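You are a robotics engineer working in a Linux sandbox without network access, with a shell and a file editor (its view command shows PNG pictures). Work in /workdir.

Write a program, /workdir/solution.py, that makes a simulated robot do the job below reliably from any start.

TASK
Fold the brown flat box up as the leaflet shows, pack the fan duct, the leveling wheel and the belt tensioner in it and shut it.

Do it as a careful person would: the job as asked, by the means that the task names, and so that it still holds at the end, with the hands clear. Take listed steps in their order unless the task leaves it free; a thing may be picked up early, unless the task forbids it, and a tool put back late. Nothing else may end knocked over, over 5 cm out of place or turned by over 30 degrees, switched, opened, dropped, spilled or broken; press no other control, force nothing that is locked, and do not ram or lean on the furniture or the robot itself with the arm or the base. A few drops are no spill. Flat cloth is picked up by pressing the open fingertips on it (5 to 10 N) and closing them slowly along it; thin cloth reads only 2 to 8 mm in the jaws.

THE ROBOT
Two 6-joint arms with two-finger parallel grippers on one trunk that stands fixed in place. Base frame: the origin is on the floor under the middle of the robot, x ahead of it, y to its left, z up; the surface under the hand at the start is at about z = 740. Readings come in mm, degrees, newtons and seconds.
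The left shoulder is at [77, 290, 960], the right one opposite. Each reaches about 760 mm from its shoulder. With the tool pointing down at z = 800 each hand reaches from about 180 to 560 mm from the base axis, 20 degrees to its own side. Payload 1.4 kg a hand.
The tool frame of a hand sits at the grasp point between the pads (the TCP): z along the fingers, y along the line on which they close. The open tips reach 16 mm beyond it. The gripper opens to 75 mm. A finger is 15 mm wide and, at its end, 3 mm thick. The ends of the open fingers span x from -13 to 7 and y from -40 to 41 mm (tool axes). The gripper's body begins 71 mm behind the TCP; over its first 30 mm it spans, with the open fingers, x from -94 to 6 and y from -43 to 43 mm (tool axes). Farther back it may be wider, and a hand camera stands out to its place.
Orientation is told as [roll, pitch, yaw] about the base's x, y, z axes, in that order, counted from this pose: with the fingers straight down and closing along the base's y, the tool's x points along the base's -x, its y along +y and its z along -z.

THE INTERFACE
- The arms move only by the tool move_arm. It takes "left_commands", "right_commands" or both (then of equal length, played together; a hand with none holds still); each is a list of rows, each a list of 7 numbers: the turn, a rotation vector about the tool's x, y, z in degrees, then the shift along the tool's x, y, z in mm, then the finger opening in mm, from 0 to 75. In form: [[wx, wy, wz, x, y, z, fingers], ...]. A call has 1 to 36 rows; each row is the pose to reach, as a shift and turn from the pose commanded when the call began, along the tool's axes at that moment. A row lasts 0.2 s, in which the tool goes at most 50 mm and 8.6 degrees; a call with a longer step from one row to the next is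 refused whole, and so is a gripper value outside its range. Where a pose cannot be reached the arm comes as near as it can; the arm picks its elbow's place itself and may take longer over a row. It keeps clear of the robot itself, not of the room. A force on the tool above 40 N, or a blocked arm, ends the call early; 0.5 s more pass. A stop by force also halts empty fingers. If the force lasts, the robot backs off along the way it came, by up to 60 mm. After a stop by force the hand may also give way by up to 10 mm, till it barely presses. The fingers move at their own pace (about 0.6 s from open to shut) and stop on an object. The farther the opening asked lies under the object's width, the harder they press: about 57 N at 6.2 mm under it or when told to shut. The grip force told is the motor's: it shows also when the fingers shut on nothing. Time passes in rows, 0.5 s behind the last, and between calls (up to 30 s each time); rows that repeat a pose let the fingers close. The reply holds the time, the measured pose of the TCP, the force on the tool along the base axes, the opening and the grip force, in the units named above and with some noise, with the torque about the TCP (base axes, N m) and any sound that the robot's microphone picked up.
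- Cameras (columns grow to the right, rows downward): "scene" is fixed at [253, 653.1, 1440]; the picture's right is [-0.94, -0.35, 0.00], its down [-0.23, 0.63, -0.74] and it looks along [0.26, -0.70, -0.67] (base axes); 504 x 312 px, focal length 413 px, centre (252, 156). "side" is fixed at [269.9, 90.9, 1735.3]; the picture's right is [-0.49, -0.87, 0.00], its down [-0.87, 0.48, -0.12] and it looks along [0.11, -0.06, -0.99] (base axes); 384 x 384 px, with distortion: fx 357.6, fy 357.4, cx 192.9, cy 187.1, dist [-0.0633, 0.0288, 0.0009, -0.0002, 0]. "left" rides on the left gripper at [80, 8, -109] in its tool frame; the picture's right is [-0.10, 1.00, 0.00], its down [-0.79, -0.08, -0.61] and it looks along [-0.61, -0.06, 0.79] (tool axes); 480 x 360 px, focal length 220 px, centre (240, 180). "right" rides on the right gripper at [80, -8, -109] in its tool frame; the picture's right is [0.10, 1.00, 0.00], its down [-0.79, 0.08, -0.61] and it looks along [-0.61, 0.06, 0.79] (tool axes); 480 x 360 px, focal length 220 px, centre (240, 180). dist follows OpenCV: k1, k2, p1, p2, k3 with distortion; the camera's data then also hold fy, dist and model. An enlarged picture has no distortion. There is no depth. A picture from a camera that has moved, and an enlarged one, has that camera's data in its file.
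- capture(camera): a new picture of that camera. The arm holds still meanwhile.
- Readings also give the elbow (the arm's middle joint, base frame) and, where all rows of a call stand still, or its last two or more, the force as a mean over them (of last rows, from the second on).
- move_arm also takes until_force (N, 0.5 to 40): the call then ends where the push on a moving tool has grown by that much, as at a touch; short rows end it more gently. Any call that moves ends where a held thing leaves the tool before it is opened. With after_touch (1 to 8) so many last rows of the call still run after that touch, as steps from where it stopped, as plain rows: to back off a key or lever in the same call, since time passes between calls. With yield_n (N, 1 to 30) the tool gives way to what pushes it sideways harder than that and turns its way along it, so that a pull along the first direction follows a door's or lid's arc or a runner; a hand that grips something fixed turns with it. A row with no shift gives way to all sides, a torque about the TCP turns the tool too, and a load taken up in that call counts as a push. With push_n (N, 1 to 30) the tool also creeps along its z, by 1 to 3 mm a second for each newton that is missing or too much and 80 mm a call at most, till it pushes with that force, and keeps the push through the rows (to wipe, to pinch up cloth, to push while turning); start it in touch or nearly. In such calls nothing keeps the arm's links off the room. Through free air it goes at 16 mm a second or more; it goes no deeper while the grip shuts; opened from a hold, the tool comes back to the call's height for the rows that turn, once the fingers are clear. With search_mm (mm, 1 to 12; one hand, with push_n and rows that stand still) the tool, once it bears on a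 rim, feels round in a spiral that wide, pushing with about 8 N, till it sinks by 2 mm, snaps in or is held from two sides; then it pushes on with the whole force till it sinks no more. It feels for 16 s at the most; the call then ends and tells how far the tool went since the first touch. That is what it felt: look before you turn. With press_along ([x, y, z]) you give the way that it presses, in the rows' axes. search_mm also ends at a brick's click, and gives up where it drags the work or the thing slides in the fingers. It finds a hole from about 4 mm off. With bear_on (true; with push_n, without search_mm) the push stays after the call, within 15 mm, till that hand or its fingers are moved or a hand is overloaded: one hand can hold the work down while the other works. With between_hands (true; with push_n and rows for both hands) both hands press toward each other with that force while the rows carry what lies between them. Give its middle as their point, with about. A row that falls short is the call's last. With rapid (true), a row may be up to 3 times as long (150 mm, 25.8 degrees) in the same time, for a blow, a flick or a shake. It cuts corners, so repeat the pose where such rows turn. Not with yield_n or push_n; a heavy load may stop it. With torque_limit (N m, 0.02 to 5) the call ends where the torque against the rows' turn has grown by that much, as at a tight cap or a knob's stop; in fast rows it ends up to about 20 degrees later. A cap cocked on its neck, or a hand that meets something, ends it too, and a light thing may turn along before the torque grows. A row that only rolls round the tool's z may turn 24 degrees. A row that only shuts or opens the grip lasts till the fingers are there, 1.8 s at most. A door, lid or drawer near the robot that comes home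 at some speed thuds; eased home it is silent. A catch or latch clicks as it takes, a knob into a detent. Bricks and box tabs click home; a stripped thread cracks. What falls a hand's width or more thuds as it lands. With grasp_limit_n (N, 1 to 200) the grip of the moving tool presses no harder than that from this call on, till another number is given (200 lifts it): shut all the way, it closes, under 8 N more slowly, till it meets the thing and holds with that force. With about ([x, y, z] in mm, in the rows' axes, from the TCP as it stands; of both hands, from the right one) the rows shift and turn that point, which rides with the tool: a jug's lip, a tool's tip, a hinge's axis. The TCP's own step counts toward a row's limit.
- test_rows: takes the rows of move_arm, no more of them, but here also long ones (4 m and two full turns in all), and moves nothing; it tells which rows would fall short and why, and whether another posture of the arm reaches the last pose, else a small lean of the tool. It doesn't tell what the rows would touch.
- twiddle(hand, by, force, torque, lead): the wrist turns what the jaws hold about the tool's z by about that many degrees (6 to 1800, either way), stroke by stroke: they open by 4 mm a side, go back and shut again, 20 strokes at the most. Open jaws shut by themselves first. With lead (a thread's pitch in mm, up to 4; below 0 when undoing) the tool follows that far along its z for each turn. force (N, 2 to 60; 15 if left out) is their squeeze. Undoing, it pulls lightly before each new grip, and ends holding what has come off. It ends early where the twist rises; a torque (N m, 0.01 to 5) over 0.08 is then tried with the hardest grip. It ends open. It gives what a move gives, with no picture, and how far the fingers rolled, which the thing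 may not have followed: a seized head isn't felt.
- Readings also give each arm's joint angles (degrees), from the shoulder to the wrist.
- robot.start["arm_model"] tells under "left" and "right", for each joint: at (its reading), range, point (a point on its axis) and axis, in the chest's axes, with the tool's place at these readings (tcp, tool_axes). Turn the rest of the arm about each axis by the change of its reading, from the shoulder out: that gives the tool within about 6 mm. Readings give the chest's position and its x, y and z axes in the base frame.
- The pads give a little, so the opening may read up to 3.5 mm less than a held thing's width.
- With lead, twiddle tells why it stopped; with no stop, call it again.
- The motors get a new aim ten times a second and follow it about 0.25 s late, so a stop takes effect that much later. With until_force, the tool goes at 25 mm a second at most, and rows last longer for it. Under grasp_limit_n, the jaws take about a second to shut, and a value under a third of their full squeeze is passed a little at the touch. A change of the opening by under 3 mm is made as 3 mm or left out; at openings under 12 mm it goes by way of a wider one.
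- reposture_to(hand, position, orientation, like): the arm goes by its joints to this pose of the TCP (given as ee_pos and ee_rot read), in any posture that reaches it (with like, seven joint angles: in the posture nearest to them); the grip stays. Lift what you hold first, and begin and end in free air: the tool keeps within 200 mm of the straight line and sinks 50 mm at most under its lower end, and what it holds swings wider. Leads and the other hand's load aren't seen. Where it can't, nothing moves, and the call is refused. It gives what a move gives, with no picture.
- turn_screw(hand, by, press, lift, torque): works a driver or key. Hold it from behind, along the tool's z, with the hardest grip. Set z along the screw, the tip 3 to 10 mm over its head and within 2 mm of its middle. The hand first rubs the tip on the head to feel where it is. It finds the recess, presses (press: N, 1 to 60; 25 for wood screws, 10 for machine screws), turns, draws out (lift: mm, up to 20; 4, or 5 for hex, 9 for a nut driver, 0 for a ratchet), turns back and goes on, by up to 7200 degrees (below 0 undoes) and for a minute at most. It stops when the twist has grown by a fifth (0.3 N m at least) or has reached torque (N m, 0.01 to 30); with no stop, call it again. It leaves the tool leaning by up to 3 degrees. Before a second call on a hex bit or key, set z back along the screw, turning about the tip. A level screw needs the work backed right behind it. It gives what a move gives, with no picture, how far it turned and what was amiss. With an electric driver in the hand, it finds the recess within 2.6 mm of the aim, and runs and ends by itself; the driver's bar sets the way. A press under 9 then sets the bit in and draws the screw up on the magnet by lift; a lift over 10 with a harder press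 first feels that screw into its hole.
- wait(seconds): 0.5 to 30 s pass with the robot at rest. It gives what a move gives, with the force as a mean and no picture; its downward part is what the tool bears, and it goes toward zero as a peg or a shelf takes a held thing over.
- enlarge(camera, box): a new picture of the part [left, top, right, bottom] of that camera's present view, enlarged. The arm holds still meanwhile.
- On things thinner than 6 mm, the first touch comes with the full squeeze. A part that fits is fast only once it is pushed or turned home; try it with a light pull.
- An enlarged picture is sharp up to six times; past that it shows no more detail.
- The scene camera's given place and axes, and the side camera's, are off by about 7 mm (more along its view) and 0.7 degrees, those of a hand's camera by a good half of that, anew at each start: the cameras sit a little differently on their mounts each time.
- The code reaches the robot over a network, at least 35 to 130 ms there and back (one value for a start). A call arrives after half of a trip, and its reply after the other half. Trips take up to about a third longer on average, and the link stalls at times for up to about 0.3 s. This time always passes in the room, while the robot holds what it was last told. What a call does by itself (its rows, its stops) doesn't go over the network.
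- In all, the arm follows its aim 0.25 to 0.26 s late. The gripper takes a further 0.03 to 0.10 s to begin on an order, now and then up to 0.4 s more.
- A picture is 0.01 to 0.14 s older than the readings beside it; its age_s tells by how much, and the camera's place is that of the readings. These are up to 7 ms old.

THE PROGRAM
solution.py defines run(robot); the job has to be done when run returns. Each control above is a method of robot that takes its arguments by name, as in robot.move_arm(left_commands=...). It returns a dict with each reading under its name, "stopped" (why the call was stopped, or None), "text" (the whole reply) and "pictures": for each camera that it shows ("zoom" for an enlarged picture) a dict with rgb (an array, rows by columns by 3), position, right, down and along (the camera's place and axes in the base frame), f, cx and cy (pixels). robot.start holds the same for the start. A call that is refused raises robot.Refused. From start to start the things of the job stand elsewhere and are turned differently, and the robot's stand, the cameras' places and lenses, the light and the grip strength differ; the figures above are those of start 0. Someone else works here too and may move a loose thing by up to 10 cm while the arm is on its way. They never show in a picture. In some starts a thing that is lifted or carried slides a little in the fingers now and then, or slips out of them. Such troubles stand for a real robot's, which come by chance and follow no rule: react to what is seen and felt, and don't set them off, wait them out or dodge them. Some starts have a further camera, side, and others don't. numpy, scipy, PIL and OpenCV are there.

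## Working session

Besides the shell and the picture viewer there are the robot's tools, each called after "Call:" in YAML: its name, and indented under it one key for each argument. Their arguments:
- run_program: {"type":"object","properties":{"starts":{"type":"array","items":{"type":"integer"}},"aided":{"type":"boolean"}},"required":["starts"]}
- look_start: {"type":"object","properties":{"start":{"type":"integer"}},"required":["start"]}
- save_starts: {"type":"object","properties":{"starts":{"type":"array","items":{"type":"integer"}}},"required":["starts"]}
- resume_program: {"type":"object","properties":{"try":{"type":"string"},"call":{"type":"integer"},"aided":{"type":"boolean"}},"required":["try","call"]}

Start 0 reads:
time_s: 0.0
left_ee_pos: [306.9, 133.0, 952.8]
left_ee_rot: [0.0, -0.2, -0.1]
left_force: [0.8, 0.5, -0.4]
left_ft_torque: [0.01, -0.01, 0.0]
left_finger_gap: 75.0
left_grip_force: 0.0
left_joint angles: [29.9, 13.9, 0.0, 95.1, 70.8, 90.1, 29.8]
left_elbow: [131.9, 257.8, 1215.9]
right_ee_pos: [359.7, -162.2, 952.3]
right_ee_rot: [0.2, 0.1, -0.1]
right_force: [-0.5, -0.4, -0.3]
right_ft_torque: [0.02, -0.02, 0.0]
right_finger_gap: 75.0
right_grip_force: 0.0
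right_joint angles: [21.8, 22.0, 0.0, 84.6, 73.4, 89.8, 21.8]
right_elbow: [170.0, -255.9, 1205.0]
chest position: [0.1, 0.1, 960.0]
chest axes: [[1.0, -0.0004, 0.0], [0.0004, 1.0, 0.0], [0.0, 0.0, 1.0]]
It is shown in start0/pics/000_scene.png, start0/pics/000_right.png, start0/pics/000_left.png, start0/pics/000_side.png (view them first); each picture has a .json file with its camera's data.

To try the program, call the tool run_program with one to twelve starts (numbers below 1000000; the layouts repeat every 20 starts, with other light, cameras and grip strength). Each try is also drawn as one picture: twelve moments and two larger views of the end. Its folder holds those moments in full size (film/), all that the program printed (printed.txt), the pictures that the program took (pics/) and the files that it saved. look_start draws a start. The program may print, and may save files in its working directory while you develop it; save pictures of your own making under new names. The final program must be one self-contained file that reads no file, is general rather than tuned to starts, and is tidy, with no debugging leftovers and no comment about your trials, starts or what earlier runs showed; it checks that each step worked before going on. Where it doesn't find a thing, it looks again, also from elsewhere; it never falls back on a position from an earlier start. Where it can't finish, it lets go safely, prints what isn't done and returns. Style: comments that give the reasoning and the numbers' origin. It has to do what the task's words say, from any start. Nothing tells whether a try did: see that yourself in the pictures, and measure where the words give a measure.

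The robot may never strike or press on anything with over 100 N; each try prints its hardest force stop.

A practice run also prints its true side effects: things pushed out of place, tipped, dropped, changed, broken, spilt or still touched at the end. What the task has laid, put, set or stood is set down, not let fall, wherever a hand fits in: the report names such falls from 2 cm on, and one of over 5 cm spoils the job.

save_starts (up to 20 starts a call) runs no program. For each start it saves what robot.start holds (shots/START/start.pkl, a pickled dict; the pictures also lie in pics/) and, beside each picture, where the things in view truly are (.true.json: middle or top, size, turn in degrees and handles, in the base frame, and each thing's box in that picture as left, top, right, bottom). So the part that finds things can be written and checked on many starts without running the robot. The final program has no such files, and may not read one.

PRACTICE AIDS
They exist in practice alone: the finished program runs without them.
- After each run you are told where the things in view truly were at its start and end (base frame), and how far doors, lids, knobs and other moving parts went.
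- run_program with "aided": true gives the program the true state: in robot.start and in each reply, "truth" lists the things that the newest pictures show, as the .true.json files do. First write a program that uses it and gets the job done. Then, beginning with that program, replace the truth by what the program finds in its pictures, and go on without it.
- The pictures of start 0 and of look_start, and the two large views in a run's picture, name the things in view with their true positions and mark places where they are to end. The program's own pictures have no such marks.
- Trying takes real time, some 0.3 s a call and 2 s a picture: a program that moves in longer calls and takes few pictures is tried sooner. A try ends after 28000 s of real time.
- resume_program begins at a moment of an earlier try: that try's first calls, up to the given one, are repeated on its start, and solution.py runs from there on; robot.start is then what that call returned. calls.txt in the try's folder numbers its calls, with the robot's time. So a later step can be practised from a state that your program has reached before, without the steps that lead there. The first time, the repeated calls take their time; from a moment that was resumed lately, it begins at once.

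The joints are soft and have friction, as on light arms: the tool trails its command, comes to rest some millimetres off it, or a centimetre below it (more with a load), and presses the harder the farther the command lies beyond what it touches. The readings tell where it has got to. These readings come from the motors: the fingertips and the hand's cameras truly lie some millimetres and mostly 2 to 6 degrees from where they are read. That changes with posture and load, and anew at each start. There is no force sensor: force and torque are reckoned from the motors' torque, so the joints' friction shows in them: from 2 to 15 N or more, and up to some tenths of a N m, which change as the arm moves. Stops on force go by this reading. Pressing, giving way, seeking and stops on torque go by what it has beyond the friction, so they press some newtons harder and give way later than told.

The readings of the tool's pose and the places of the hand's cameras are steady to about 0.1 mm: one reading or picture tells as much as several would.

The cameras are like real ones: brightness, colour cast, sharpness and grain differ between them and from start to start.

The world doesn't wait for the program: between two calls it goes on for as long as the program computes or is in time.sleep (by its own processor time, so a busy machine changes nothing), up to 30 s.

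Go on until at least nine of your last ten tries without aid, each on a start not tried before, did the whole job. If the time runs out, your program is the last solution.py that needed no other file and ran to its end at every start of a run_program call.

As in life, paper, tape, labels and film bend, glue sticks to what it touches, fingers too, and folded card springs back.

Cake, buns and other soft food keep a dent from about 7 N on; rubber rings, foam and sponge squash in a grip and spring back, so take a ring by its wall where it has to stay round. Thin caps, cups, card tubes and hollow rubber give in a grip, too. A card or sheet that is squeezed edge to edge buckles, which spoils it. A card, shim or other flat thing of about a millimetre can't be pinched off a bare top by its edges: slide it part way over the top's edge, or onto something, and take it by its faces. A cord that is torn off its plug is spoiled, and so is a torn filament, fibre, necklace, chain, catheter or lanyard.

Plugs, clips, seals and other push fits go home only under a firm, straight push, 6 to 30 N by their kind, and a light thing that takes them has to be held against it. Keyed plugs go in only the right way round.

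```bash
cd /workdir; ls -laR . | head -50; for f in start0/pics/*.json; do echo $f; cat $f; echo; done; nproc; free -g; python3 -V; pip list 2>/dev/null
```

```text
.:
total 16
drwxr-xr-x  4 agent agent 4096 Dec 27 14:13 .
drwxr-xr-x 22 root  root  4096 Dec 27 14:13 ..
drwxr-xr-x  2 agent agent 4096 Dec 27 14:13 pics
drwxr-xr-x  3 agent agent 4096 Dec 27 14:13 start0

./pics:
total 8
drwxr-xr-x 2 agent agent 4096 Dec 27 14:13 .
drwxr-xr-x 4 agent agent 4096 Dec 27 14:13 ..

./start0:
total 12
drwxr-xr-x 3 agent agent 4096 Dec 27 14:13 .
drwxr-xr-x 4 agent agent 4096 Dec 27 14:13 ..
drwxr-xr-x 2 agent agent 4096 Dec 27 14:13 pics

./start0/pics:
total 1048
drwxr-xr-x 2 agent agent   4096 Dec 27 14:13 .
drwxr-xr-x 3 agent agent   4096 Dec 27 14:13 ..
-rw-r--r-- 1 agent agent    194 Jan  1  1970 000_left.json
-rw-r--r-- 1 agent agent 250612 Jan  1  1970 000_left.png
-rw-r--r-- 1 agent agent    197 Jan  1  1970 000_right.json
-rw-r--r-- 1 agent agent 283234 Jan  1  1970 000_right.png
-rw-r--r-- 1 agent agent    194 Jan  1  1970 000_scene.json
-rw-r--r-- 1 agent agent 270801 Jan  1  1970 000_scene.png
-rw-r--r-- 1 agent agent    275 Jan  1  1970 000_side.json
-rw-r--r-- 1 agent agent 230641 Jan  1  1970 000_side.png
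start0/pics/000_left.json
{"position": [226.3, 140.8, 1061.9], "right": [0.0999, 0.995, 0.0003], "down": [0.7852, -0.079, 0.6142], "along": [0.6112, -0.0612, -0.7892], "f": 219.6, "cx": 240.0, "cy": 180.0, "age_s": 0.02}
start0/pics/000_right.json
{"position": [279.6, -170.6, 1062.1], "right": [-0.0955, 0.9955, 0.0037], "down": [0.7884, 0.0734, 0.6108], "along": [0.6077, 0.0613, -0.7918], "f": 219.6, "cx": 240.0, "cy": 180.0, "age_s": 0.035}
start0/pics/000_scene.json
{"position": [253.0, 653.1, 1440.0], "right": [-0.9363, -0.3511, 0.0], "down": [-0.2349, 0.6264, -0.7433], "along": [0.261, -0.696, -0.669], "f": 412.6, "cx": 252.0, "cy": 156.0, "age_s": 0.067}
start0/pics/000_side.json
{"position": [269.9, 90.9, 1735.3], "right": [-0.4879, -0.8729, 0.0], "down": [-0.8662, 0.4841, -0.1237], "along": [0.1079, -0.0603, -0.9923], "f": 357.6, "cx": 192.9, "cy": 187.1, "fy": 357.4, "dist": [-0.0633, 0.0288, 0.0009, -0.0002, 0], "model": "radial", "age_s": 0.089}
2
               total        used        free      shared  buff/cache   available
Mem:               3           0           3           0           0           3
Swap:              0           0           0
Python 3.13.15
```

View /workdir/start0/pics/000_scene.png

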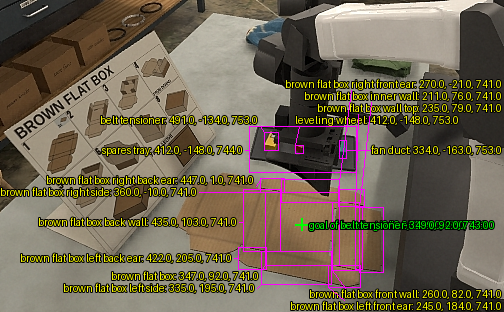

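View /workdir/start0/pics/000_right.png

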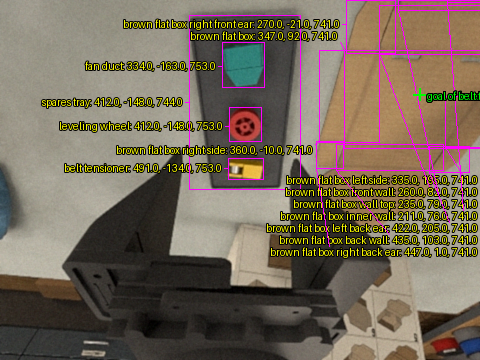

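View /workdir/start0/pics/000_left.png

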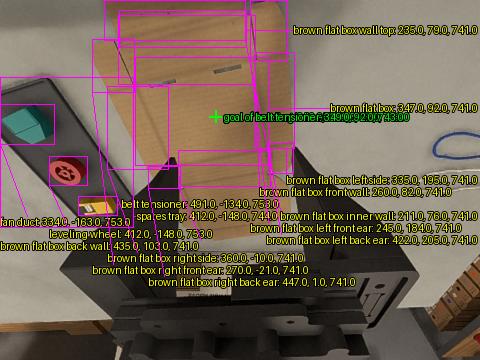

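View /workdir/start0/pics/000_side.png

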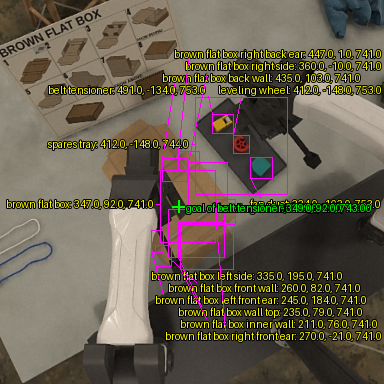

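Call:
save_starts:
  starts: [0,1,2,3,4,5,6,7,8,9,10,11,12,13,14,15,16,17,18,19]

```text
shots/0: start.pkl, pics/000_scene.true.json, pics/000_right.true.json, pics/000_left.true.json, pics/000_side.true.json
shots/1: start.pkl, pics/000_scene.true.json, pics/000_right.true.json, pics/000_left.true.json, pics/000_side.true.json
shots/2: start.pkl, pics/000_scene.true.json, pics/000_right.true.json, pics/000_left.true.json, pics/000_side.true.json
shots/3: start.pkl, pics/000_scene.true.json, pics/000_right.true.json, pics/000_left.true.json, pics/000_side.true.json
shots/4: start.pkl, pics/000_scene.true.json, pics/000_right.true.json, pics/000_left.true.json, pics/000_side.true.json
shots/5: start.pkl, pics/000_scene.true.json, pics/000_right.true.json, pics/000_left.true.json, pics/000_side.true.json
shots/6: start.pkl, pics/000_scene.true.json, pics/000_right.true.json, pics/000_left.true.json, pics/000_side.true.json
shots/7: start.pkl, pics/000_scene.true.json, pics/000_right.true.json, pics/000_left.true.json, pics/000_side.true.json
shots/8: start.pkl, pics/000_scene.true.json, pics/000_right.true.json, pics/000_left.true.json, pics/000_side.true.json
shots/9: start.pkl, pics/000_scene.true.json, pics/000_right.true.json, pics/000_left.true.json, pics/000_side.true.json
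shots/10: start.pkl, pics/000_scene.true.json, pics/000_right.true.json, pics/000_left.true.json, pics/000_side.true.json
shots/11: start.pkl, pics/000_scene.true.json, pics/000_right.true.json, pics/000_left.true.json, pics/000_side.true.json
shots/12: start.pkl, pics/000_scene.true.json, pics/000_right.true.json, pics/000_left.true.json, pics/000_side.true.json
shots/13: start.pkl, pics/000_scene.true.json, pics/000_right.true.json, pics/000_left.true.json, pics/000_side.true.json
shots/14: start.pkl, pics/000_scene.true.json, pics/000_right.true.json, pics/000_left.true.json, pics/000_side.true.json
shots/15: start.pkl, pics/000_scene.true.json, pics/000_right.true.json, pics/000_left.true.json, pics/000_side.true.json
shots/16: start.pkl, pics/000_scene.true.json, pics/000_right.true.json, pics/000_left.true.json, pics/000_side.true.json
shots/17: start.pkl, pics/000_scene.true.json, pics/000_right.true.json, pics/000_left.true.json, pics/000_side.true.json
shots/18: start.pkl, pics/000_scene.true.json, pics/000_right.true.json, pics/000_left.true.json, pics/000_side.true.json
shots/19: start.pkl, pics/000_scene.true.json, pics/000_right.true.json, pics/000_left.true.json, pics/000_side.true.json
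```

```bash
cd /workdir; ls -R shots | head -40; python3 -c "
import numpy, scipy, cv2, PIL; print(numpy.__version__, scipy.__version__, cv2.__version__, PIL.__version__)
import matplotlib"
```

```text
shots:
0
1
10
11
12
13
14
15
16
17
18
19
2
3
4
5
6
7
8
9

shots/0:
pics
start.pkl

shots/0/pics:
000_left.json
000_left.png
000_left.true.json
000_right.json
000_right.png
000_right.true.json
000_scene.json
000_scene.png
000_scene.true.json
000_side.json
000_side.png
000_side.true.json

2.3.5 1.16.1 4.12.0 12.3.0Traceback (most recent call last):
  File "<string>", line 3, in <module>
    import matplotlib
ModuleNotFoundError: No module named 'matplotlib'
```

```bash
cd /workdir; cat shots/0/pics/000_scene.true.json; echo; python3 -c "
import pickle
s=pickle.load(open('shots/0/start.pkl','rb'))
for k,v in s.items():
    if k!='pictures': print(k, repr(v)[:3000])
"
```

```text
{"time_s": 0.0, "things": [{"name": "brown flat box", "centre": [347.0, 92.0, 741.0], "size": [163.0, 133.0, 3.0], "yaw": -83.0, "tilt": 0, "foot_top_z": [740.0, 743.0], "box": [265, 192, 339, 265]}, {"name": "fan duct", "centre": [334.0, -163.0, 753.0], "size": [48.0, 44.0, 19.0], "yaw": -74.0, "tilt": 0, "foot_top_z": [744.0, 763.0], "box": [339, 140, 346, 158]}, {"name": "brown flat box inside", "top": [349.0, 92.0, 743.0], "size": [136.0, 96.0], "yaw": -83.0}, {"name": "leveling wheel", "centre": [412.0, -148.0, 753.0], "size": [46.0, 46.0, 18.0], "yaw": -80.0, "tilt": 0, "foot_top_z": [744.0, 762.0], "box": [295, 145, 303, 153]}, {"name": "belt tensioner", "centre": [491.0, -134.0, 753.0], "size": [56.0, 28.0, 18.0], "yaw": -88.0, "tilt": 0, "foot_top_z": [744.0, 762.0], "box": [264, 132, 278, 150]}, {"name": "spares tray", "centre": [412.0, -148.0, 744.0], "size": [130.0, 260.0, 9.0], "yaw":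 -80.0, "tilt": 0, "foot_top_z": [740.0, 749.0], "box": [249, 126, 356, 172]}, {"name": "brown flat box left side", "centre": [335.0, 195.0, 741.0], "moves": "turns", "axis": [0.99, 0.12, 0.0], "pivot": [337.0, 173.0, 741.0], "now": 0.0, "shut_open": [90.0, 0.0], "box": [261, 251, 331, 284]}, {"name": "brown flat box front wall", "centre": [260.0, 82.0, 741.0], "moves": "turns", "axis": [-0.12, 0.99, 0.0], "pivot": [281.0, 84.0, 741.0], "now": -0.0, "shut_open": [90.0, 0.0], "box": [332, 202, 359, 270]}, {"name": "brown flat box left front ear", "centre": [245.0, 184.0, 741.0], "handles": [[226.0, 172.0, 741.0]], "moves": "turns", "axis": [-0.12, 0.99, 0.0], "pivot": [272.0, 188.0, 741.0], "now": -0.0, "shut_open": [90.0, 0.0], "box": [328, 265, 360, 287]}, {"name": "brown flat box wall top", "centre": [235.0, 79.0, 741.0], "moves": "turns", "axis": [-0.12, 0.99, 0.0], "pivot": [238.0, 79.0, 741.0], "now": -0.0, "shut_open": [90.0, 0.0], "box": [355, 207, 362, 269]}, {"name": "brown flat box inner wall", "centre": [211.0, 76.0, 741.0], "handles": [[198.0, 74.0, 741.0]], "moves": "turns", "axis": [-0.12, 0.99, 0.0], "pivot": [232.0, 78.0, 741.0], "now": 0.0, "shut_open": [90.0, 0.0], "box": [359, 207, 383, 272]}, {"name": "brown flat box left back ear", "centre": [422.0, 205.0, 741.0], "handles": [[441.0, 198.0, 741.0]], "moves": "turns", "axis": [0.12, -0.99, 0.0], "pivot": [398.0, 203.0, 741.0], "now": 0.0, "shut_open": [90.0, 0.0], "box": [238, 247, 266, 269]}, {"name": "brown flat box back wall", "centre": [435.0, 103.0, 741.0], "moves": "turns", "axis": [0.12, -0.99, 0.0], "pivot": [413.0, 100.0, 741.0], "now": -0.0, "shut_open": [90.0, 0.0], "box": [243, 189, 280, 251]}, {"name": "brown flat box right side", "centre": [360.0, -10.0, 741.0], "moves": "turns", "axis":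 [-0.99, -0.12, 0.0], "pivot": [357.0, 11.0, 741.0], "now": 0.0, "shut_open": [90.0, 0.0], "box": [281, 179, 339, 202]}, {"name": "brown flat box right front ear", "centre": [270.0, -21.0, 741.0], "handles": [[249.0, -19.0, 741.0]], "moves": "turns", "axis": [-0.12, 0.99, 0.0], "pivot": [297.0, -18.0, 741.0], "now": -0.0, "shut_open": [90.0, 0.0], "box": [338, 189, 364, 206]}, {"name": "brown flat box right back ear", "centre": [447.0, 1.0, 741.0], "handles": [[464.0, 7.0, 741.0]], "moves": "turns", "axis": [0.12, -0.99, 0.0], "pivot": [422.0, -3.0, 741.0], "now": 0.0, "shut_open": [90.0, 0.0], "box": [260, 178, 284, 192]}]}
stopped None
text 'time_s: 0.0\nleft_ee_pos: [306.9, 133.0, 952.8]\nleft_ee_rot: [0.0, -0.2, -0.1]\nleft_force: [0.8, 0.5, -0.4]\nleft_ft_torque: [0.01, -0.01, 0.0]\nleft_finger_gap: 75.0\nleft_grip_force: 0.0\nleft_joint angles: [29.9, 13.9, 0.0, 95.1, 70.8, 90.1, 29.8]\nleft_elbow: [131.9, 257.8, 1215.9]\nright_ee_pos: [359.7, -162.2, 952.3]\nright_ee_rot: [0.2, 0.1, -0.1]\nright_force: [-0.5, -0.4, -0.3]\nright_ft_torque: [0.02, -0.02, 0.0]\nright_finger_gap: 75.0\nright_grip_force: 0.0\nright_joint angles: [21.8, 22.0, 0.0, 84.6, 73.4, 89.8, 21.8]\nright_elbow: [170.0, -255.9, 1205.0]\nchest position: [0.1, 0.1, 960.0]\nchest axes: [[1.0, -0.0004, 0.0], [0.0004, 1.0, 0.0], [0.0, 0.0, 1.0]]'
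time_s 0.0
left_ee_pos [306.9, 133.0, 952.8]
left_ee_rot [0.0, -0.2, -0.1]
left_force [0.8, 0.5, -0.4]
left_ft_torque [0.01, -0.01, 0.0]
left_finger_gap 75.0
left_grip_force 0.0
left_joint angles [29.9, 13.9, 0.0, 95.1, 70.8, 90.1, 29.8]
left_elbow [131.9, 257.8, 1215.9]
right_ee_pos [359.7, -162.2, 952.3]
right_ee_rot [0.2, 0.1, -0.1]
right_force [-0.5, -0.4, -0.3]
right_ft_torque [0.02, -0.02, 0.0]
right_finger_gap 75.0
right_grip_force 0.0
right_joint angles [21.8, 22.0, 0.0, 84.6, 73.4, 89.8, 21.8]
right_elbow [170.0, -255.9, 1205.0]
chest position [0.1, 0.1, 960.0]
chest axes [[1.0, -0.0004, 0.0], [0.0004, 1.0, 0.0], [0.0, 0.0, 1.0]]
arm_model {'left': {'at': [29.86, 13.87, 0.0, 95.11, 70.83, 90.05, 29.8], 'range': [[-148.0, 173.0], [-88.0, 118.0], [0.0, 0.0], [2.0, 175.0], [-88.0, 88.0], [2.0, 178.0], [-118.0, 118.0]], 'point': [[60.0, 300.0, -40.9], [77.3, 290.0, 0.0], [77.3, 290.0, 0.0], [132.2, 258.5, 256.3], [350.1, 133.4, 233.3], [384.5, 113.6, 159.4], [350.4, 133.3, 124.0]], 'axis': [[0.0, 0.0, -1.0], [0.498, 0.8672, 0.0], [0.0, 0.0, 0.0], [0.498, 0.8672, 0.0], [0.498, 0.8672, 0.0], [0.8672, -0.498, 0.0032], [-0.0032, 0.0008, 1.0]], 'slides': [False, False, False, False, False, False, False], 'tcp': [306.8, 133.2, -7.1], 'tool_axes': [[-1.0, 0.0011, -0.0032], [0.0011, 1.0, -0.0008], [0.0032, -0.0008, -1.0]]}, 'right': {'at': [21.76, 21.95, 0.0, 84.64, 73.44, 89.83, 21.81], 'range': [[-148.0, 173.0], [-88.0, 118.0], [0.0, 0.0], [2.0, 175.0], [-88.0, 88.0], [2.0, 178.0], [-118.0, 118.0]], 'point': [[60.0, -300.0, -40.9], [78.6, -292.6, 0.0], [78.6, -292.6, 0.0], [170.2, -256.0, 244.9], [404.2, -162.6, 232.4], [440.8, -147.9, 158.4], [404.1, -162.5, 123.1]], 'axis': [[0.0, 0.0, 1.0], [-0.3708, 0.9287, 0.0], [0.0, 0.0, 0.0], [-0.3708, 0.9287, 0.0], [-0.3708, 0.9287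, 0.0], [-0.9287, -0.3708, 0.0005], [-0.0016, 0.0026, -1.0]], 'slides': [False, False, False, False, False, False, False], 'tcp': [359.9, -162.1, -7.8], 'tool_axes': [[-1.0, 0.0009, 0.0016], [0.0009, 1.0, 0.0026], [-0.0016, 0.0026, -1.0]]}}
```

```bash
cd /workdir; mkdir -p v; python3 -c "
from PIL import Image
import os
for cam,name in (('scene','scene'),('side','side'),('left','left'),('right','right')):
    ims=[Image.open(f'shots/{i}/pics/000_{cam}.png') if os.path.exists(f'shots/{i}/pics/000_{cam}.png') else None for i in range(20)]
    w,h=[i for i in ims if i][0].size
    M=Image.new('RGB',(w*4,h*5))
    for i,im in enumerate(ims):
        if im: M.paste(im,((i%4)*w,(i//4)*h))
    M.save(f'v/all_{name}.png')
"
```

```text
(no output)
```

View /workdir/v/all_scene.png

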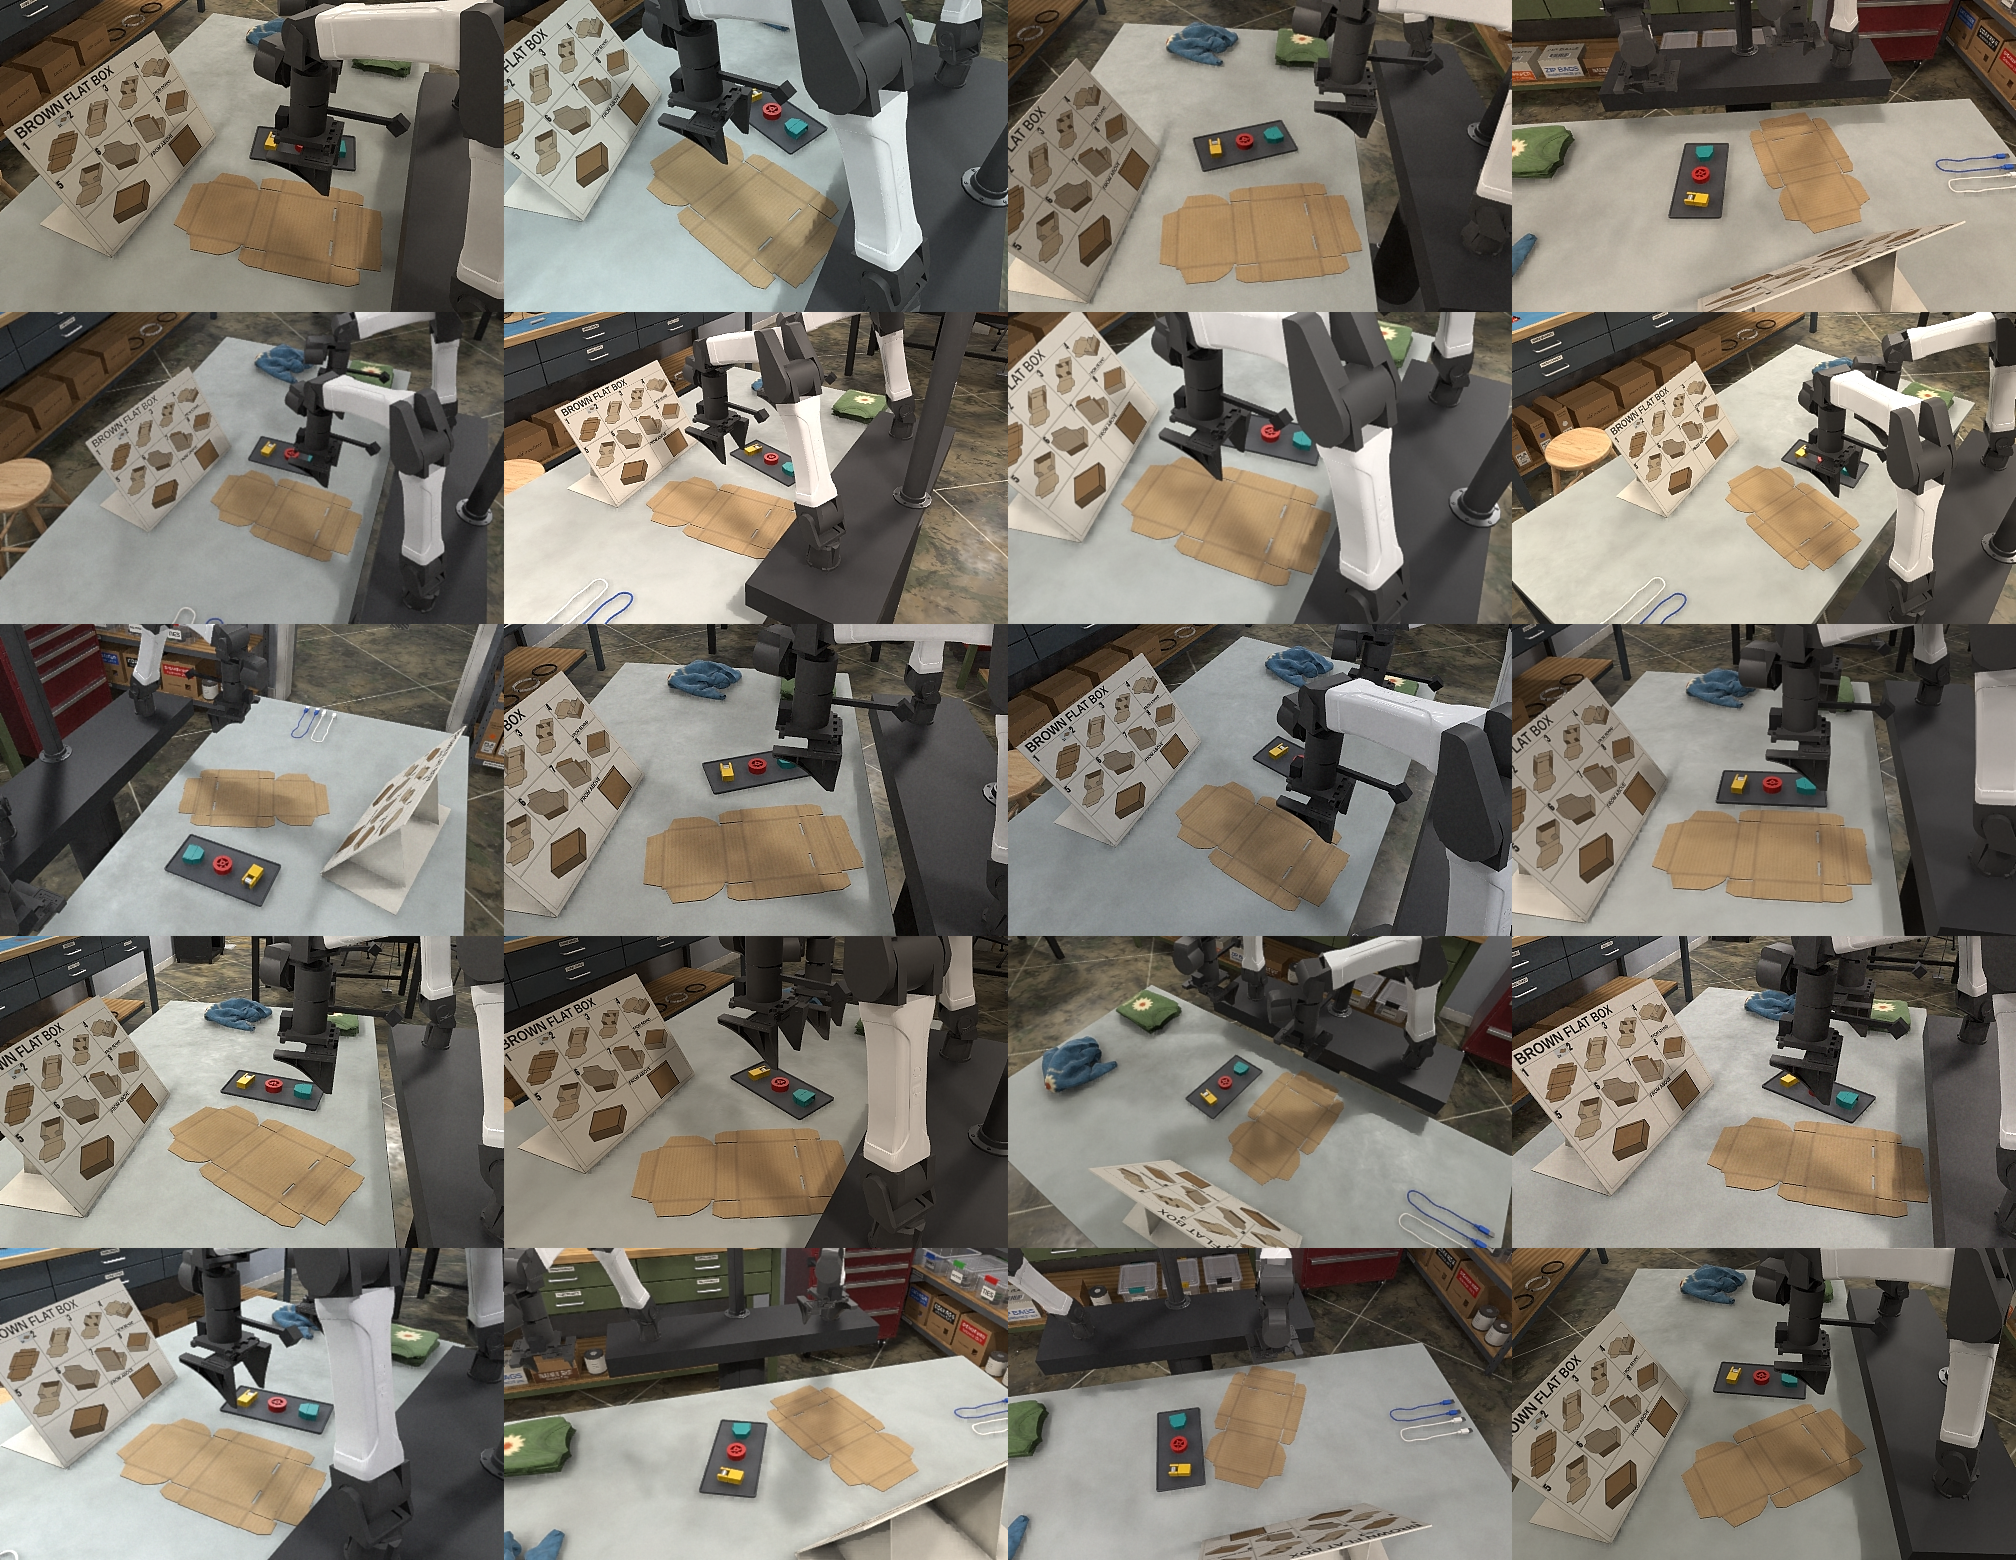

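```bash
cd /workdir; cat > tr.py <<'E'
import json,glob,pickle
for i in range(20):
    T={}
    for f in glob.glob(f'shots/{i}/pics/*.true.json'):
        for t in json.load(open(f))['things']: T[t['name']]=t
    s=pickle.load(open(f'shots/{i}/start.pkl','rb'))
    b=T['brown flat box']
    print(i,'box',b['centre'],b['yaw'],b['size'],'| tray',T['spares tray']['centre'],T['spares tray']['yaw'],'|',[(T[n]['centre'],T[n]['yaw'],T[n]['size']) for n in ('fan duct','leveling wheel','belt tensioner')], s['left_ee_pos'],s['right_ee_pos'],s['chest position'],list(s['pictures']))
    if i in(0,3):
        for n,t in T.items(): print('   ',n,{k:v for k,v in t.items() if k not in('name','box')})
E
python3 tr.py
```

```text
0 box [347.0, 92.0, 741.0] -83.0 [163.0, 133.0, 3.0] | tray [412.0, -148.0, 744.0] -80.0 | [([334.0, -163.0, 753.0], -74.0, [48.0, 44.0, 19.0]), ([412.0, -148.0, 753.0], -80.0, [46.0, 46.0, 18.0]), ([491.0, -134.0, 753.0], -88.0, [56.0, 28.0, 18.0])] [306.9, 133.0, 952.8] [359.7, -162.2, 952.3] [0.1, 0.1, 960.0] ['scene', 'right', 'left', 'side']
    brown flat box {'centre': [347.0, 92.0, 741.0], 'size': [163.0, 133.0, 3.0], 'yaw': -83.0, 'tilt': 0, 'foot_top_z': [740.0, 743.0]}
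    fan duct {'centre': [334.0, -163.0, 753.0], 'size': [48.0, 44.0, 19.0], 'yaw': -74.0, 'tilt': 0, 'foot_top_z': [744.0, 763.0]}
    brown flat box inside {'top': [349.0, 92.0, 743.0], 'size': [136.0, 96.0], 'yaw': -83.0}
    leveling wheel {'centre': [412.0, -148.0, 753.0], 'size': [46.0, 46.0, 18.0], 'yaw': -80.0, 'tilt': 0, 'foot_top_z': [744.0, 762.0]}
    belt tensioner {'centre': [491.0, -134.0, 753.0], 'size': [56.0, 28.0, 18.0], 'yaw': -88.0, 'tilt': 0, 'foot_top_z': [744.0, 762.0]}
    spares tray {'centre': [412.0, -148.0, 744.0], 'size': [130.0, 260.0, 9.0], 'yaw': -80.0, 'tilt': 0, 'foot_top_z': [740.0, 749.0]}
    brown flat box left side {'centre': [335.0, 195.0, 741.0], 'moves': 'turns', 'axis': [0.99, 0.12, 0.0], 'pivot': [337.0, 173.0, 741.0], 'now': 0.0, 'shut_open': [90.0, 0.0]}
    brown flat box front wall {'centre': [260.0, 82.0, 741.0], 'moves': 'turns', 'axis': [-0.12, 0.99, 0.0], 'pivot': [281.0, 84.0, 741.0], 'now': -0.0, 'shut_open': [90.0, 0.0]}
    brown flat box left front ear {'centre': [245.0, 184.0, 741.0], 'handles': [[226.0, 172.0, 741.0]], 'moves': 'turns', 'axis': [-0.12, 0.99, 0.0], 'pivot': [272.0, 188.0, 741.0], 'now': -0.0, 'shut_open': [90.0, 0.0]}
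    brown flat box wall top {'centre': [235.0, 79.0, 741.0], 'moves': 'turns', 'axis': [-0.12, 0.99, 0.0], 'pivot': [238.0, 79.0, 741.0], 'now': -0.0, 'shut_open': [90.0, 0.0]}
    brown flat box inner wall {'centre': [211.0, 76.0, 741.0], 'handles': [[198.0, 74.0, 741.0]], 'moves': 'turns', 'axis': [-0.12, 0.99, 0.0], 'pivot': [232.0, 78.0, 741.0], 'now': 0.0, 'shut_open': [90.0, 0.0]}
    brown flat box left back ear {'centre': [422.0, 205.0, 741.0], 'handles': [[441.0, 198.0, 741.0]], 'moves': 'turns', 'axis': [0.12, -0.99, 0.0], 'pivot': [398.0, 203.0, 741.0], 'now': 0.0, 'shut_open': [90.0, 0.0]}
    brown flat box back wall {'centre': [435.0, 103.0, 741.0], 'moves': 'turns', 'axis': [0.12, -0.99, 0.0], 'pivot': [413.0, 100.0, 741.0], 'now': -0.0, 'shut_open': [90.0, 0.0]}
    brown flat box right side {'centre': [360.0, -10.0, 741.0], 'moves': 'turns', 'axis': [-0.99, -0.12, 0.0], 'pivot': [357.0, 11.0, 741.0], 'now': 0.0, 'shut_open': [90.0, 0.0]}
    brown flat box right front ear {'centre': [270.0, -21.0, 741.0], 'handles': [[249.0, -19.0, 741.0]], 'moves': 'turns', 'axis': [-0.12, 0.99, 0.0], 'pivot': [297.0, -18.0, 741.0], 'now': -0.0, 'shut_open': [90.0, 0.0]}
    brown flat box right back ear {'centre': [447.0, 1.0, 741.0], 'handles': [[464.0, 7.0, 741.0]], 'moves': 'turns', 'axis': [0.12, -0.99, 0.0], 'pivot': [422.0, -3.0, 741.0], 'now': 0.0, 'shut_open': [90.0, 0.0]}Traceback (most recent call last):
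  File "/workdir/tr.py", line 8, in <module>
    print(i,'box',b['centre'],b['yaw'],b['size'],'| tray',T['spares tray']['centre'],T['spares tray']['yaw'],'|',[(T[n]['centre'],T[n]['yaw'],T[n]['size']) for n in ('fan duct','leveling wheel','belt tensioner')], s['left_ee_pos'],s['right_ee_pos'],s['chest position'],list(s['pictures']))
                                                          ~^^^^^^^^^^^^^^^
KeyError: 'spares tray'
```

```bash
cd /workdir; cat > solution.py <<'E'
import numpy as np
from PIL import Image
def run(robot):
    for cam,boxes in (('scene',[[0,30,230,260],[170,165,390,295]]),('side',[[0,0,200,130],[0,0,100,70],[90,0,190,70],[10,60,110,130],[90,50,190,120]]),('left',[[70,0,310,180],[150,0,300,110]])):
        for b in boxes:
            r=robot.enlarge(camera=cam,box=b)
            p=r['pictures']['zoom']
            print(cam,b,p['rgb'].shape,{k:v for k,v in p.items() if k!='rgb'}, r['time_s'])
    print(r['text'])
    print([k for k in r])
    print([a for a in dir(robot) if not a.startswith('_')])
E
```

```text
(no output)
```

Call:
run_program:
  starts: [0]
  aided: true

```text
start 0: the program crashed; ended at 0 s after 1 calls; force stops 0; side effects: none; picture: runs/002_start0/film.png
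truly, at the start (base frame, mm): brown flat box middle [347.0, 92.0, 741.0], turned -83.0 degrees; fan duct middle [334.0, -163.0, 753.0], turned -74.0 degrees; brown flat box inside top [349.0, 92.0, 743.0], turned -83.0 degrees; leveling wheel middle [412.0, -148.0, 753.0], turned -80.0 degrees; belt tensioner middle [491.0, -134.0, 753.0], turned -88.0 degrees; spares tray middle [412.0, -148.0, 744.0], turned -80.0 degrees; brown flat box left side middle [335.0, 195.0, 741.0], turned to 0.0 degrees (shut 90.0, open 0.0); brown flat box front wall middle [260.0, 82.0, 741.0], turned to -0.0 degrees (shut 90.0, open 0.0); brown flat box left front ear middle [245.0, 184.0, 741.0], turned to -0.0 degrees (shut 90.0, open 0.0); brown flat box wall top middle [235.0, 79.0, 741.0], turned to -0.0 degrees (shut 90.0, open 0.0); brown flat box inner wall middle [211.0, 76.0, 741.0], turned to 0.0 degrees (shut 90.0, open 0.0); brown flat box left back ear middle [422.0, 205.0, 741.0], turned to 0.0 degrees (shut 90.0, open 0.0); brown flat box back wall middle [435.0, 103.0, 741.0], turned to -0.0 degrees (shut 90.0, open 0.0); brown flat box right side middle [360.0, -10.0, 741.0], turned to 0.0 degrees (shut 90.0, open 0.0); brown flat box right front ear middle [270.0, -21.0, 741.0], turned to -0.0 degrees (shut 90.0, open 0.0); brown flat box right back ear middle [447.0, 1.0, 741.0], turned to 0.0 degrees (shut 90.0, open 0.0)
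truly, at the end (base frame, mm): brown flat box middle [347.0, 92.0, 741.0], turned -83.0 degrees; fan duct middle [334.0, -163.0, 753.0], turned -74.0 degrees; brown flat box inside top [349.0, 92.0, 743.0], turned -83.0 degrees; leveling wheel middle [412.0, -148.0, 753.0], turned -80.0 degrees; belt tensioner middle [491.0, -134.0, 753.0], turned -88.0 degrees; spares tray middle [412.0, -148.0, 744.0], turned -80.0 degrees; brown flat box left side middle [335.0, 195.0, 741.0], turned to 0.0 degrees (shut 90.0, open 0.0); brown flat box front wall middle [260.0, 82.0, 741.0], turned to -0.0 degrees (shut 90.0, open 0.0); brown flat box left front ear middle [245.0, 184.0, 741.0], turned to -0.0 degrees (shut 90.0, open 0.0); brown flat box wall top middle [235.0, 79.0, 741.0], turned to -0.0 degrees (shut 90.0, open 0.0); brown flat box inner wall middle [211.0, 76.0, 741.0], turned to 0.0 degrees (shut 90.0, open 0.0); brown flat box left back ear middle [422.0, 205.0, 741.0], turned to 0.0 degrees (shut 90.0, open 0.0); brown flat box back wall middle [435.0, 103.0, 741.0], turned to -0.0 degrees (shut 90.0, open 0.0); brown flat box right side middle [360.0, -10.0, 741.0], turned to 0.0 degrees (shut 90.0, open 0.0); brown flat box right front ear middle [270.0, -21.0, 741.0], turned to -0.0 degrees (shut 90.0, open 0.0); brown flat box right back ear middle [447.0, 1.0, 741.0], turned to 0.0 degrees (shut 90.0, open 0.0)
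truly, parts that move: brown flat box left side turns from 90 (shut) to 0 (open) degrees: 0 at the start, 0 to 0 on the way, 0 at the end; brown flat box front wall turns from 90 (shut) to 0 (open) degrees: -0 at the start, -0 to -0 on the way, -0 at the end; brown flat box left front ear turns from 90 (shut) to 0 (open) degrees: -0 at the start, -0 to -0 on the way, -0 at the end; brown flat box wall top turns from 90 (shut) to 0 (open) degrees: -0 at the start, -0 to -0 on the way, -0 at the end; brown flat box inner wall turns from 90 (shut) to 0 (open) degrees: 0 at the start, 0 to 0 on the way, 0 at the end; brown flat box left back ear turns from 90 (shut) to 0 (open) degrees: 0 at the start, 0 to 0 on the way, 0 at the end; brown flat box back wall turns from 90 (shut) to 0 (open) degrees: -0 at the start, -0 to -0 on the way, -0 at the end; brown flat box right side turns from 90 (shut) to 0 (open) degrees: 0 at the start, 0 to 0 on the way, 0 at the end
Traceback (most recent call last):
  File "solution.py", line 8, in run
    print(cam,b,p['rgb'].shape,{k:v for k,v in p.items() if k!='rgb'}, r['time_s'])
                                                                       ~^^^^^^^^^^
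KeyError: 'time_s'
```

```bash
cd /workdir; cat > tr.py <<'E'
import json,glob,pickle
for i in range(20):
    T={}
    for f in glob.glob(f'shots/{i}/pics/*.true.json'):
        for t in json.load(open(f))['things']: T[t['name']]=t
    s=pickle.load(open(f'shots/{i}/start.pkl','rb'))
    b=T['brown flat box']
    g=lambda n:(T[n]['centre'][:2],T[n]['yaw']) if n in T else None
    print(i,'box',b['centre'],b['yaw'],b['size'],'| tray',g('spares tray'),'|',[g(n) for n in ('fan duct','leveling wheel','belt tensioner')], s['left_ee_pos'],s['right_ee_pos'],s['chest position'],'side' in s['pictures'])
E
python3 tr.py
cat > solution.py <<'E'
import numpy as np
from PIL import Image
def run(robot):
    for cam,boxes in (('scene',[[0,30,230,260],[170,165,390,295]]),('side',[[0,0,200,130],[0,0,100,70],[90,0,190,70],[10,60,110,130],[90,50,190,120]]),('left',[[70,0,310,180],[150,0,300,110]])):
        for b in boxes:
            r=robot.enlarge(camera=cam,box=b)
            p=r['pictures']['zoom']
            print(cam,b,p['rgb'].shape,{k:v for k,v in p.items() if k!='rgb'})
    print(r['text'])
    print([k for k in r])
    r=robot.capture(camera='left')
    print(r['text'])
    print([k for k in r])
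    r=robot.move_arm(left_commands=[[0,0,0,0,0,-10,0]]*3)
    print(r['text'])
    print([k for k in r], list(r['pictures']))
    r=robot.wait(seconds=0.5)
    print(r['text'])
    print([k for k in r], list(r['pictures']))
    r=robot.test_rows(left_commands=[[0,0,0,0,0,-400,0]])
    print(r['text'])
    print([k for k in r], list(r['pictures']))
E
```

```text
0 box [347.0, 92.0, 741.0] -83.0 [163.0, 133.0, 3.0] | tray ([412.0, -148.0], -80.0) | [([334.0, -163.0], -74.0), ([412.0, -148.0], -80.0), ([491.0, -134.0], -88.0)] [306.9, 133.0, 952.8] [359.7, -162.2, 952.3] [0.1, 0.1, 960.0] True
1 box [329.0, 150.0, 741.0] -106.0 [163.0, 133.0, 3.0] | tray None | [([351.0, -102.0], -106.0), ([425.0, -132.0], -112.0), ([499.0, -162.0], -120.0)] [357.4, 172.6, 952.4] [331.8, -517.8, 950.4] [0.2, 0.0, 960.0] True
2 box [417.0, 220.0, 741.0] -79.0 [163.0, 133.0, 3.0] | tray None | [([458.0, -70.0], -61.0), ([532.0, -38.0], -67.0), ([605.0, -7.0], -75.0)] [291.7, 162.8, 1020.6] [365.6, -471.6, 948.8] [0.0, -0.2, 959.9] True
3 box [326.0, 135.0, 741.0] -78.0 [163.0, 133.0, 3.0] | tray ([406.0, -142.0], -95.0) | [([326.0, -135.0], -89.0), ([406.0, -142.0], -95.0), ([485.0, -148.0], -103.0)] [256.2, 96.9, 1021.5] [334.0, -210.4, 989.6] [0.1, -0.0, 960.0] True
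4 box [377.0, 76.0, 741.0] -93.0 [163.0, 133.0, 3.0] | tray ([483.0, -149.0], -89.0) | [([403.0, -149.0], -83.0), ([483.0, -149.0], -89.0), ([563.0, -148.0], -97.0)] [319.1, 94.4, 952.8] [344.4, -192.4, 952.1] [0.0, -0.1, 960.1] True
5 box [345.0, 157.0, 741.0] -84.0 [163.0, 133.0, 3.0] | tray ([407.0, -124.0], -104.0) | [([330.0, -105.0], -98.0), ([407.0, -124.0], -104.0), ([485.0, -144.0], -112.0)] [357.1, 168.5, 952.2] [318.3, -91.6, 952.2] [0.1, -0.2, 960.0] True
6 box [343.0, 132.0, 741.0] -84.0 [163.0, 133.0, 3.0] | tray None | [([331.0, -127.0], -74.0), ([410.0, -113.0], -80.0), ([489.0, -100.0], -88.0)] [357.0, 167.8, 952.0] [307.3, -130.6, 999.1] [0.1, -0.0, 960.0] True
7 box [425.0, 127.0, 741.0] -101.0 [163.0, 133.0, 3.0] | tray ([506.0, -128.0], -84.0) | [([427.0, -137.0], -78.0), ([506.0, -128.0], -84.0), ([586.0, -120.0], -92.0)] [294.7, 155.7, 995.8] [309.3, -123.1, 952.6] [-0.3, 0.2, 960.0] True
8 box [449.0, 145.0, 741.0] -70.0 [163.0, 133.0, 3.0] | tray None | [([446.0, -108.0], -86.0), ([526.0, -111.0], -92.0), ([606.0, -114.0], -100.0)] [383.6, 200.6, 952.1] [335.2, -515.3, 953.6] [0.1, 0.0, 959.8] True
9 box [392.0, 67.0, 741.0] -76.0 [163.0, 133.0, 3.0] | tray ([459.0, -196.0], -66.0) | [([386.0, -228.0], -60.0), ([459.0, -196.0], -66.0), ([532.0, -163.0], -74.0)] [313.9, 111.5, 977.7] [312.8, -238.7, 952.4] [0.1, -0.3, 960.2] True
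10 box [450.0, 88.0, 741.0] -96.0 [163.0, 133.0, 3.0] | tray ([509.0, -193.0], -100.0) | [([430.0, -179.0], -94.0), ([509.0, -193.0], -100.0), ([587.0, -207.0], -108.0)] [316.0, 108.2, 953.0] [333.5, -210.9, 952.4] [0.0, -0.1, 959.9] True
11 box [392.0, 201.0, 741.0] -86.0 [163.0, 133.0, 3.0] | tray ([450.0, -3.0], -86.0) | [([371.0, -8.0], -80.0), ([450.0, -3.0], -86.0), ([530.0, 3.0], -94.0)] [336.2, 206.1, 951.9] [321.9, -85.0, 952.1] [0.1, 0.1, 959.8] True
12 box [404.0, 107.0, 741.0] -117.0 [163.0, 133.0, 3.0] | tray ([463.0, -185.0], -98.0) | [([384.0, -174.0], -92.0), ([463.0, -185.0], -98.0), ([542.0, -197.0], -106.0)] [318.7, 96.7, 952.8] [331.1, -215.0, 979.3] [0.1, 0.1, 960.0] True
13 box [328.0, 144.0, 741.0] -58.0 [163.0, 133.0, 3.0] | tray ([440.0, -133.0], -109.0) | [([364.0, -107.0], -103.0), ([440.0, -133.0], -109.0), ([515.0, -159.0], -117.0)] [303.4, 141.1, 1015.3] [310.7, -120.4, 952.9] [0.0, -0.0, 959.9] True
14 box [354.0, 60.0, 741.0] -93.0 [163.0, 133.0, 3.0] | tray ([404.0, -193.0], -94.0) | [([324.0, -186.0], -88.0), ([404.0, -193.0], -94.0), ([483.0, -199.0], -102.0)] [272.2, 23.9, 953.3] [294.3, -262.1, 1012.0] [0.0, -0.1, 960.0] True
15 box [318.0, 114.0, 741.0] -86.0 [163.0, 133.0, 3.0] | tray ([412.0, -127.0], -111.0) | [([337.0, -98.0], -105.0), ([412.0, -127.0], -111.0), ([487.0, -155.0], -119.0)] [354.8, 168.4, 952.4] [316.5, -107.2, 952.4] [0.0, 0.0, 959.9] True
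16 box [377.0, 181.0, 741.0] -79.0 [163.0, 133.0, 3.0] | tray ([451.0, -59.0], -75.0) | [([374.0, -80.0], -69.0), ([451.0, -59.0], -75.0), ([529.0, -39.0], -83.0)] [345.8, 189.8, 952.3] [314.6, -109.4, 952.6] [0.0, 0.1, 960.0] True
17 box [448.0, 136.0, 741.0] -71.0 [163.0, 133.0, 3.0] | tray None | [([449.0, -100.0], -106.0), ([523.0, -130.0], -112.0), ([597.0, -159.0], -120.0)] [296.3, 153.3, 979.8] [328.0, -521.9, 952.6] [-0.1, -0.1, 959.9] True
18 box [362.0, 222.0, 741.0] -115.0 [163.0, 133.0, 3.0] | tray None | [([385.0, -33.0], -85.0), ([465.0, -34.0], -91.0), ([545.0, -35.0], -99.0)] [336.0, 246.9, 952.1] [369.3, -459.1, 950.6] [-0.2, -0.0, 959.8] True
19 box [346.0, 139.0, 741.0] -60.0 [163.0, 133.0, 3.0] | tray ([436.0, -111.0], -95.0) | [([356.0, -104.0], -89.0), ([436.0, -111.0], -95.0), ([516.0, -118.0], -103.0)] [306.0, 134.8, 983.4] [305.8, -135.0, 973.4] [0.1, 0.0, 959.9] True
```

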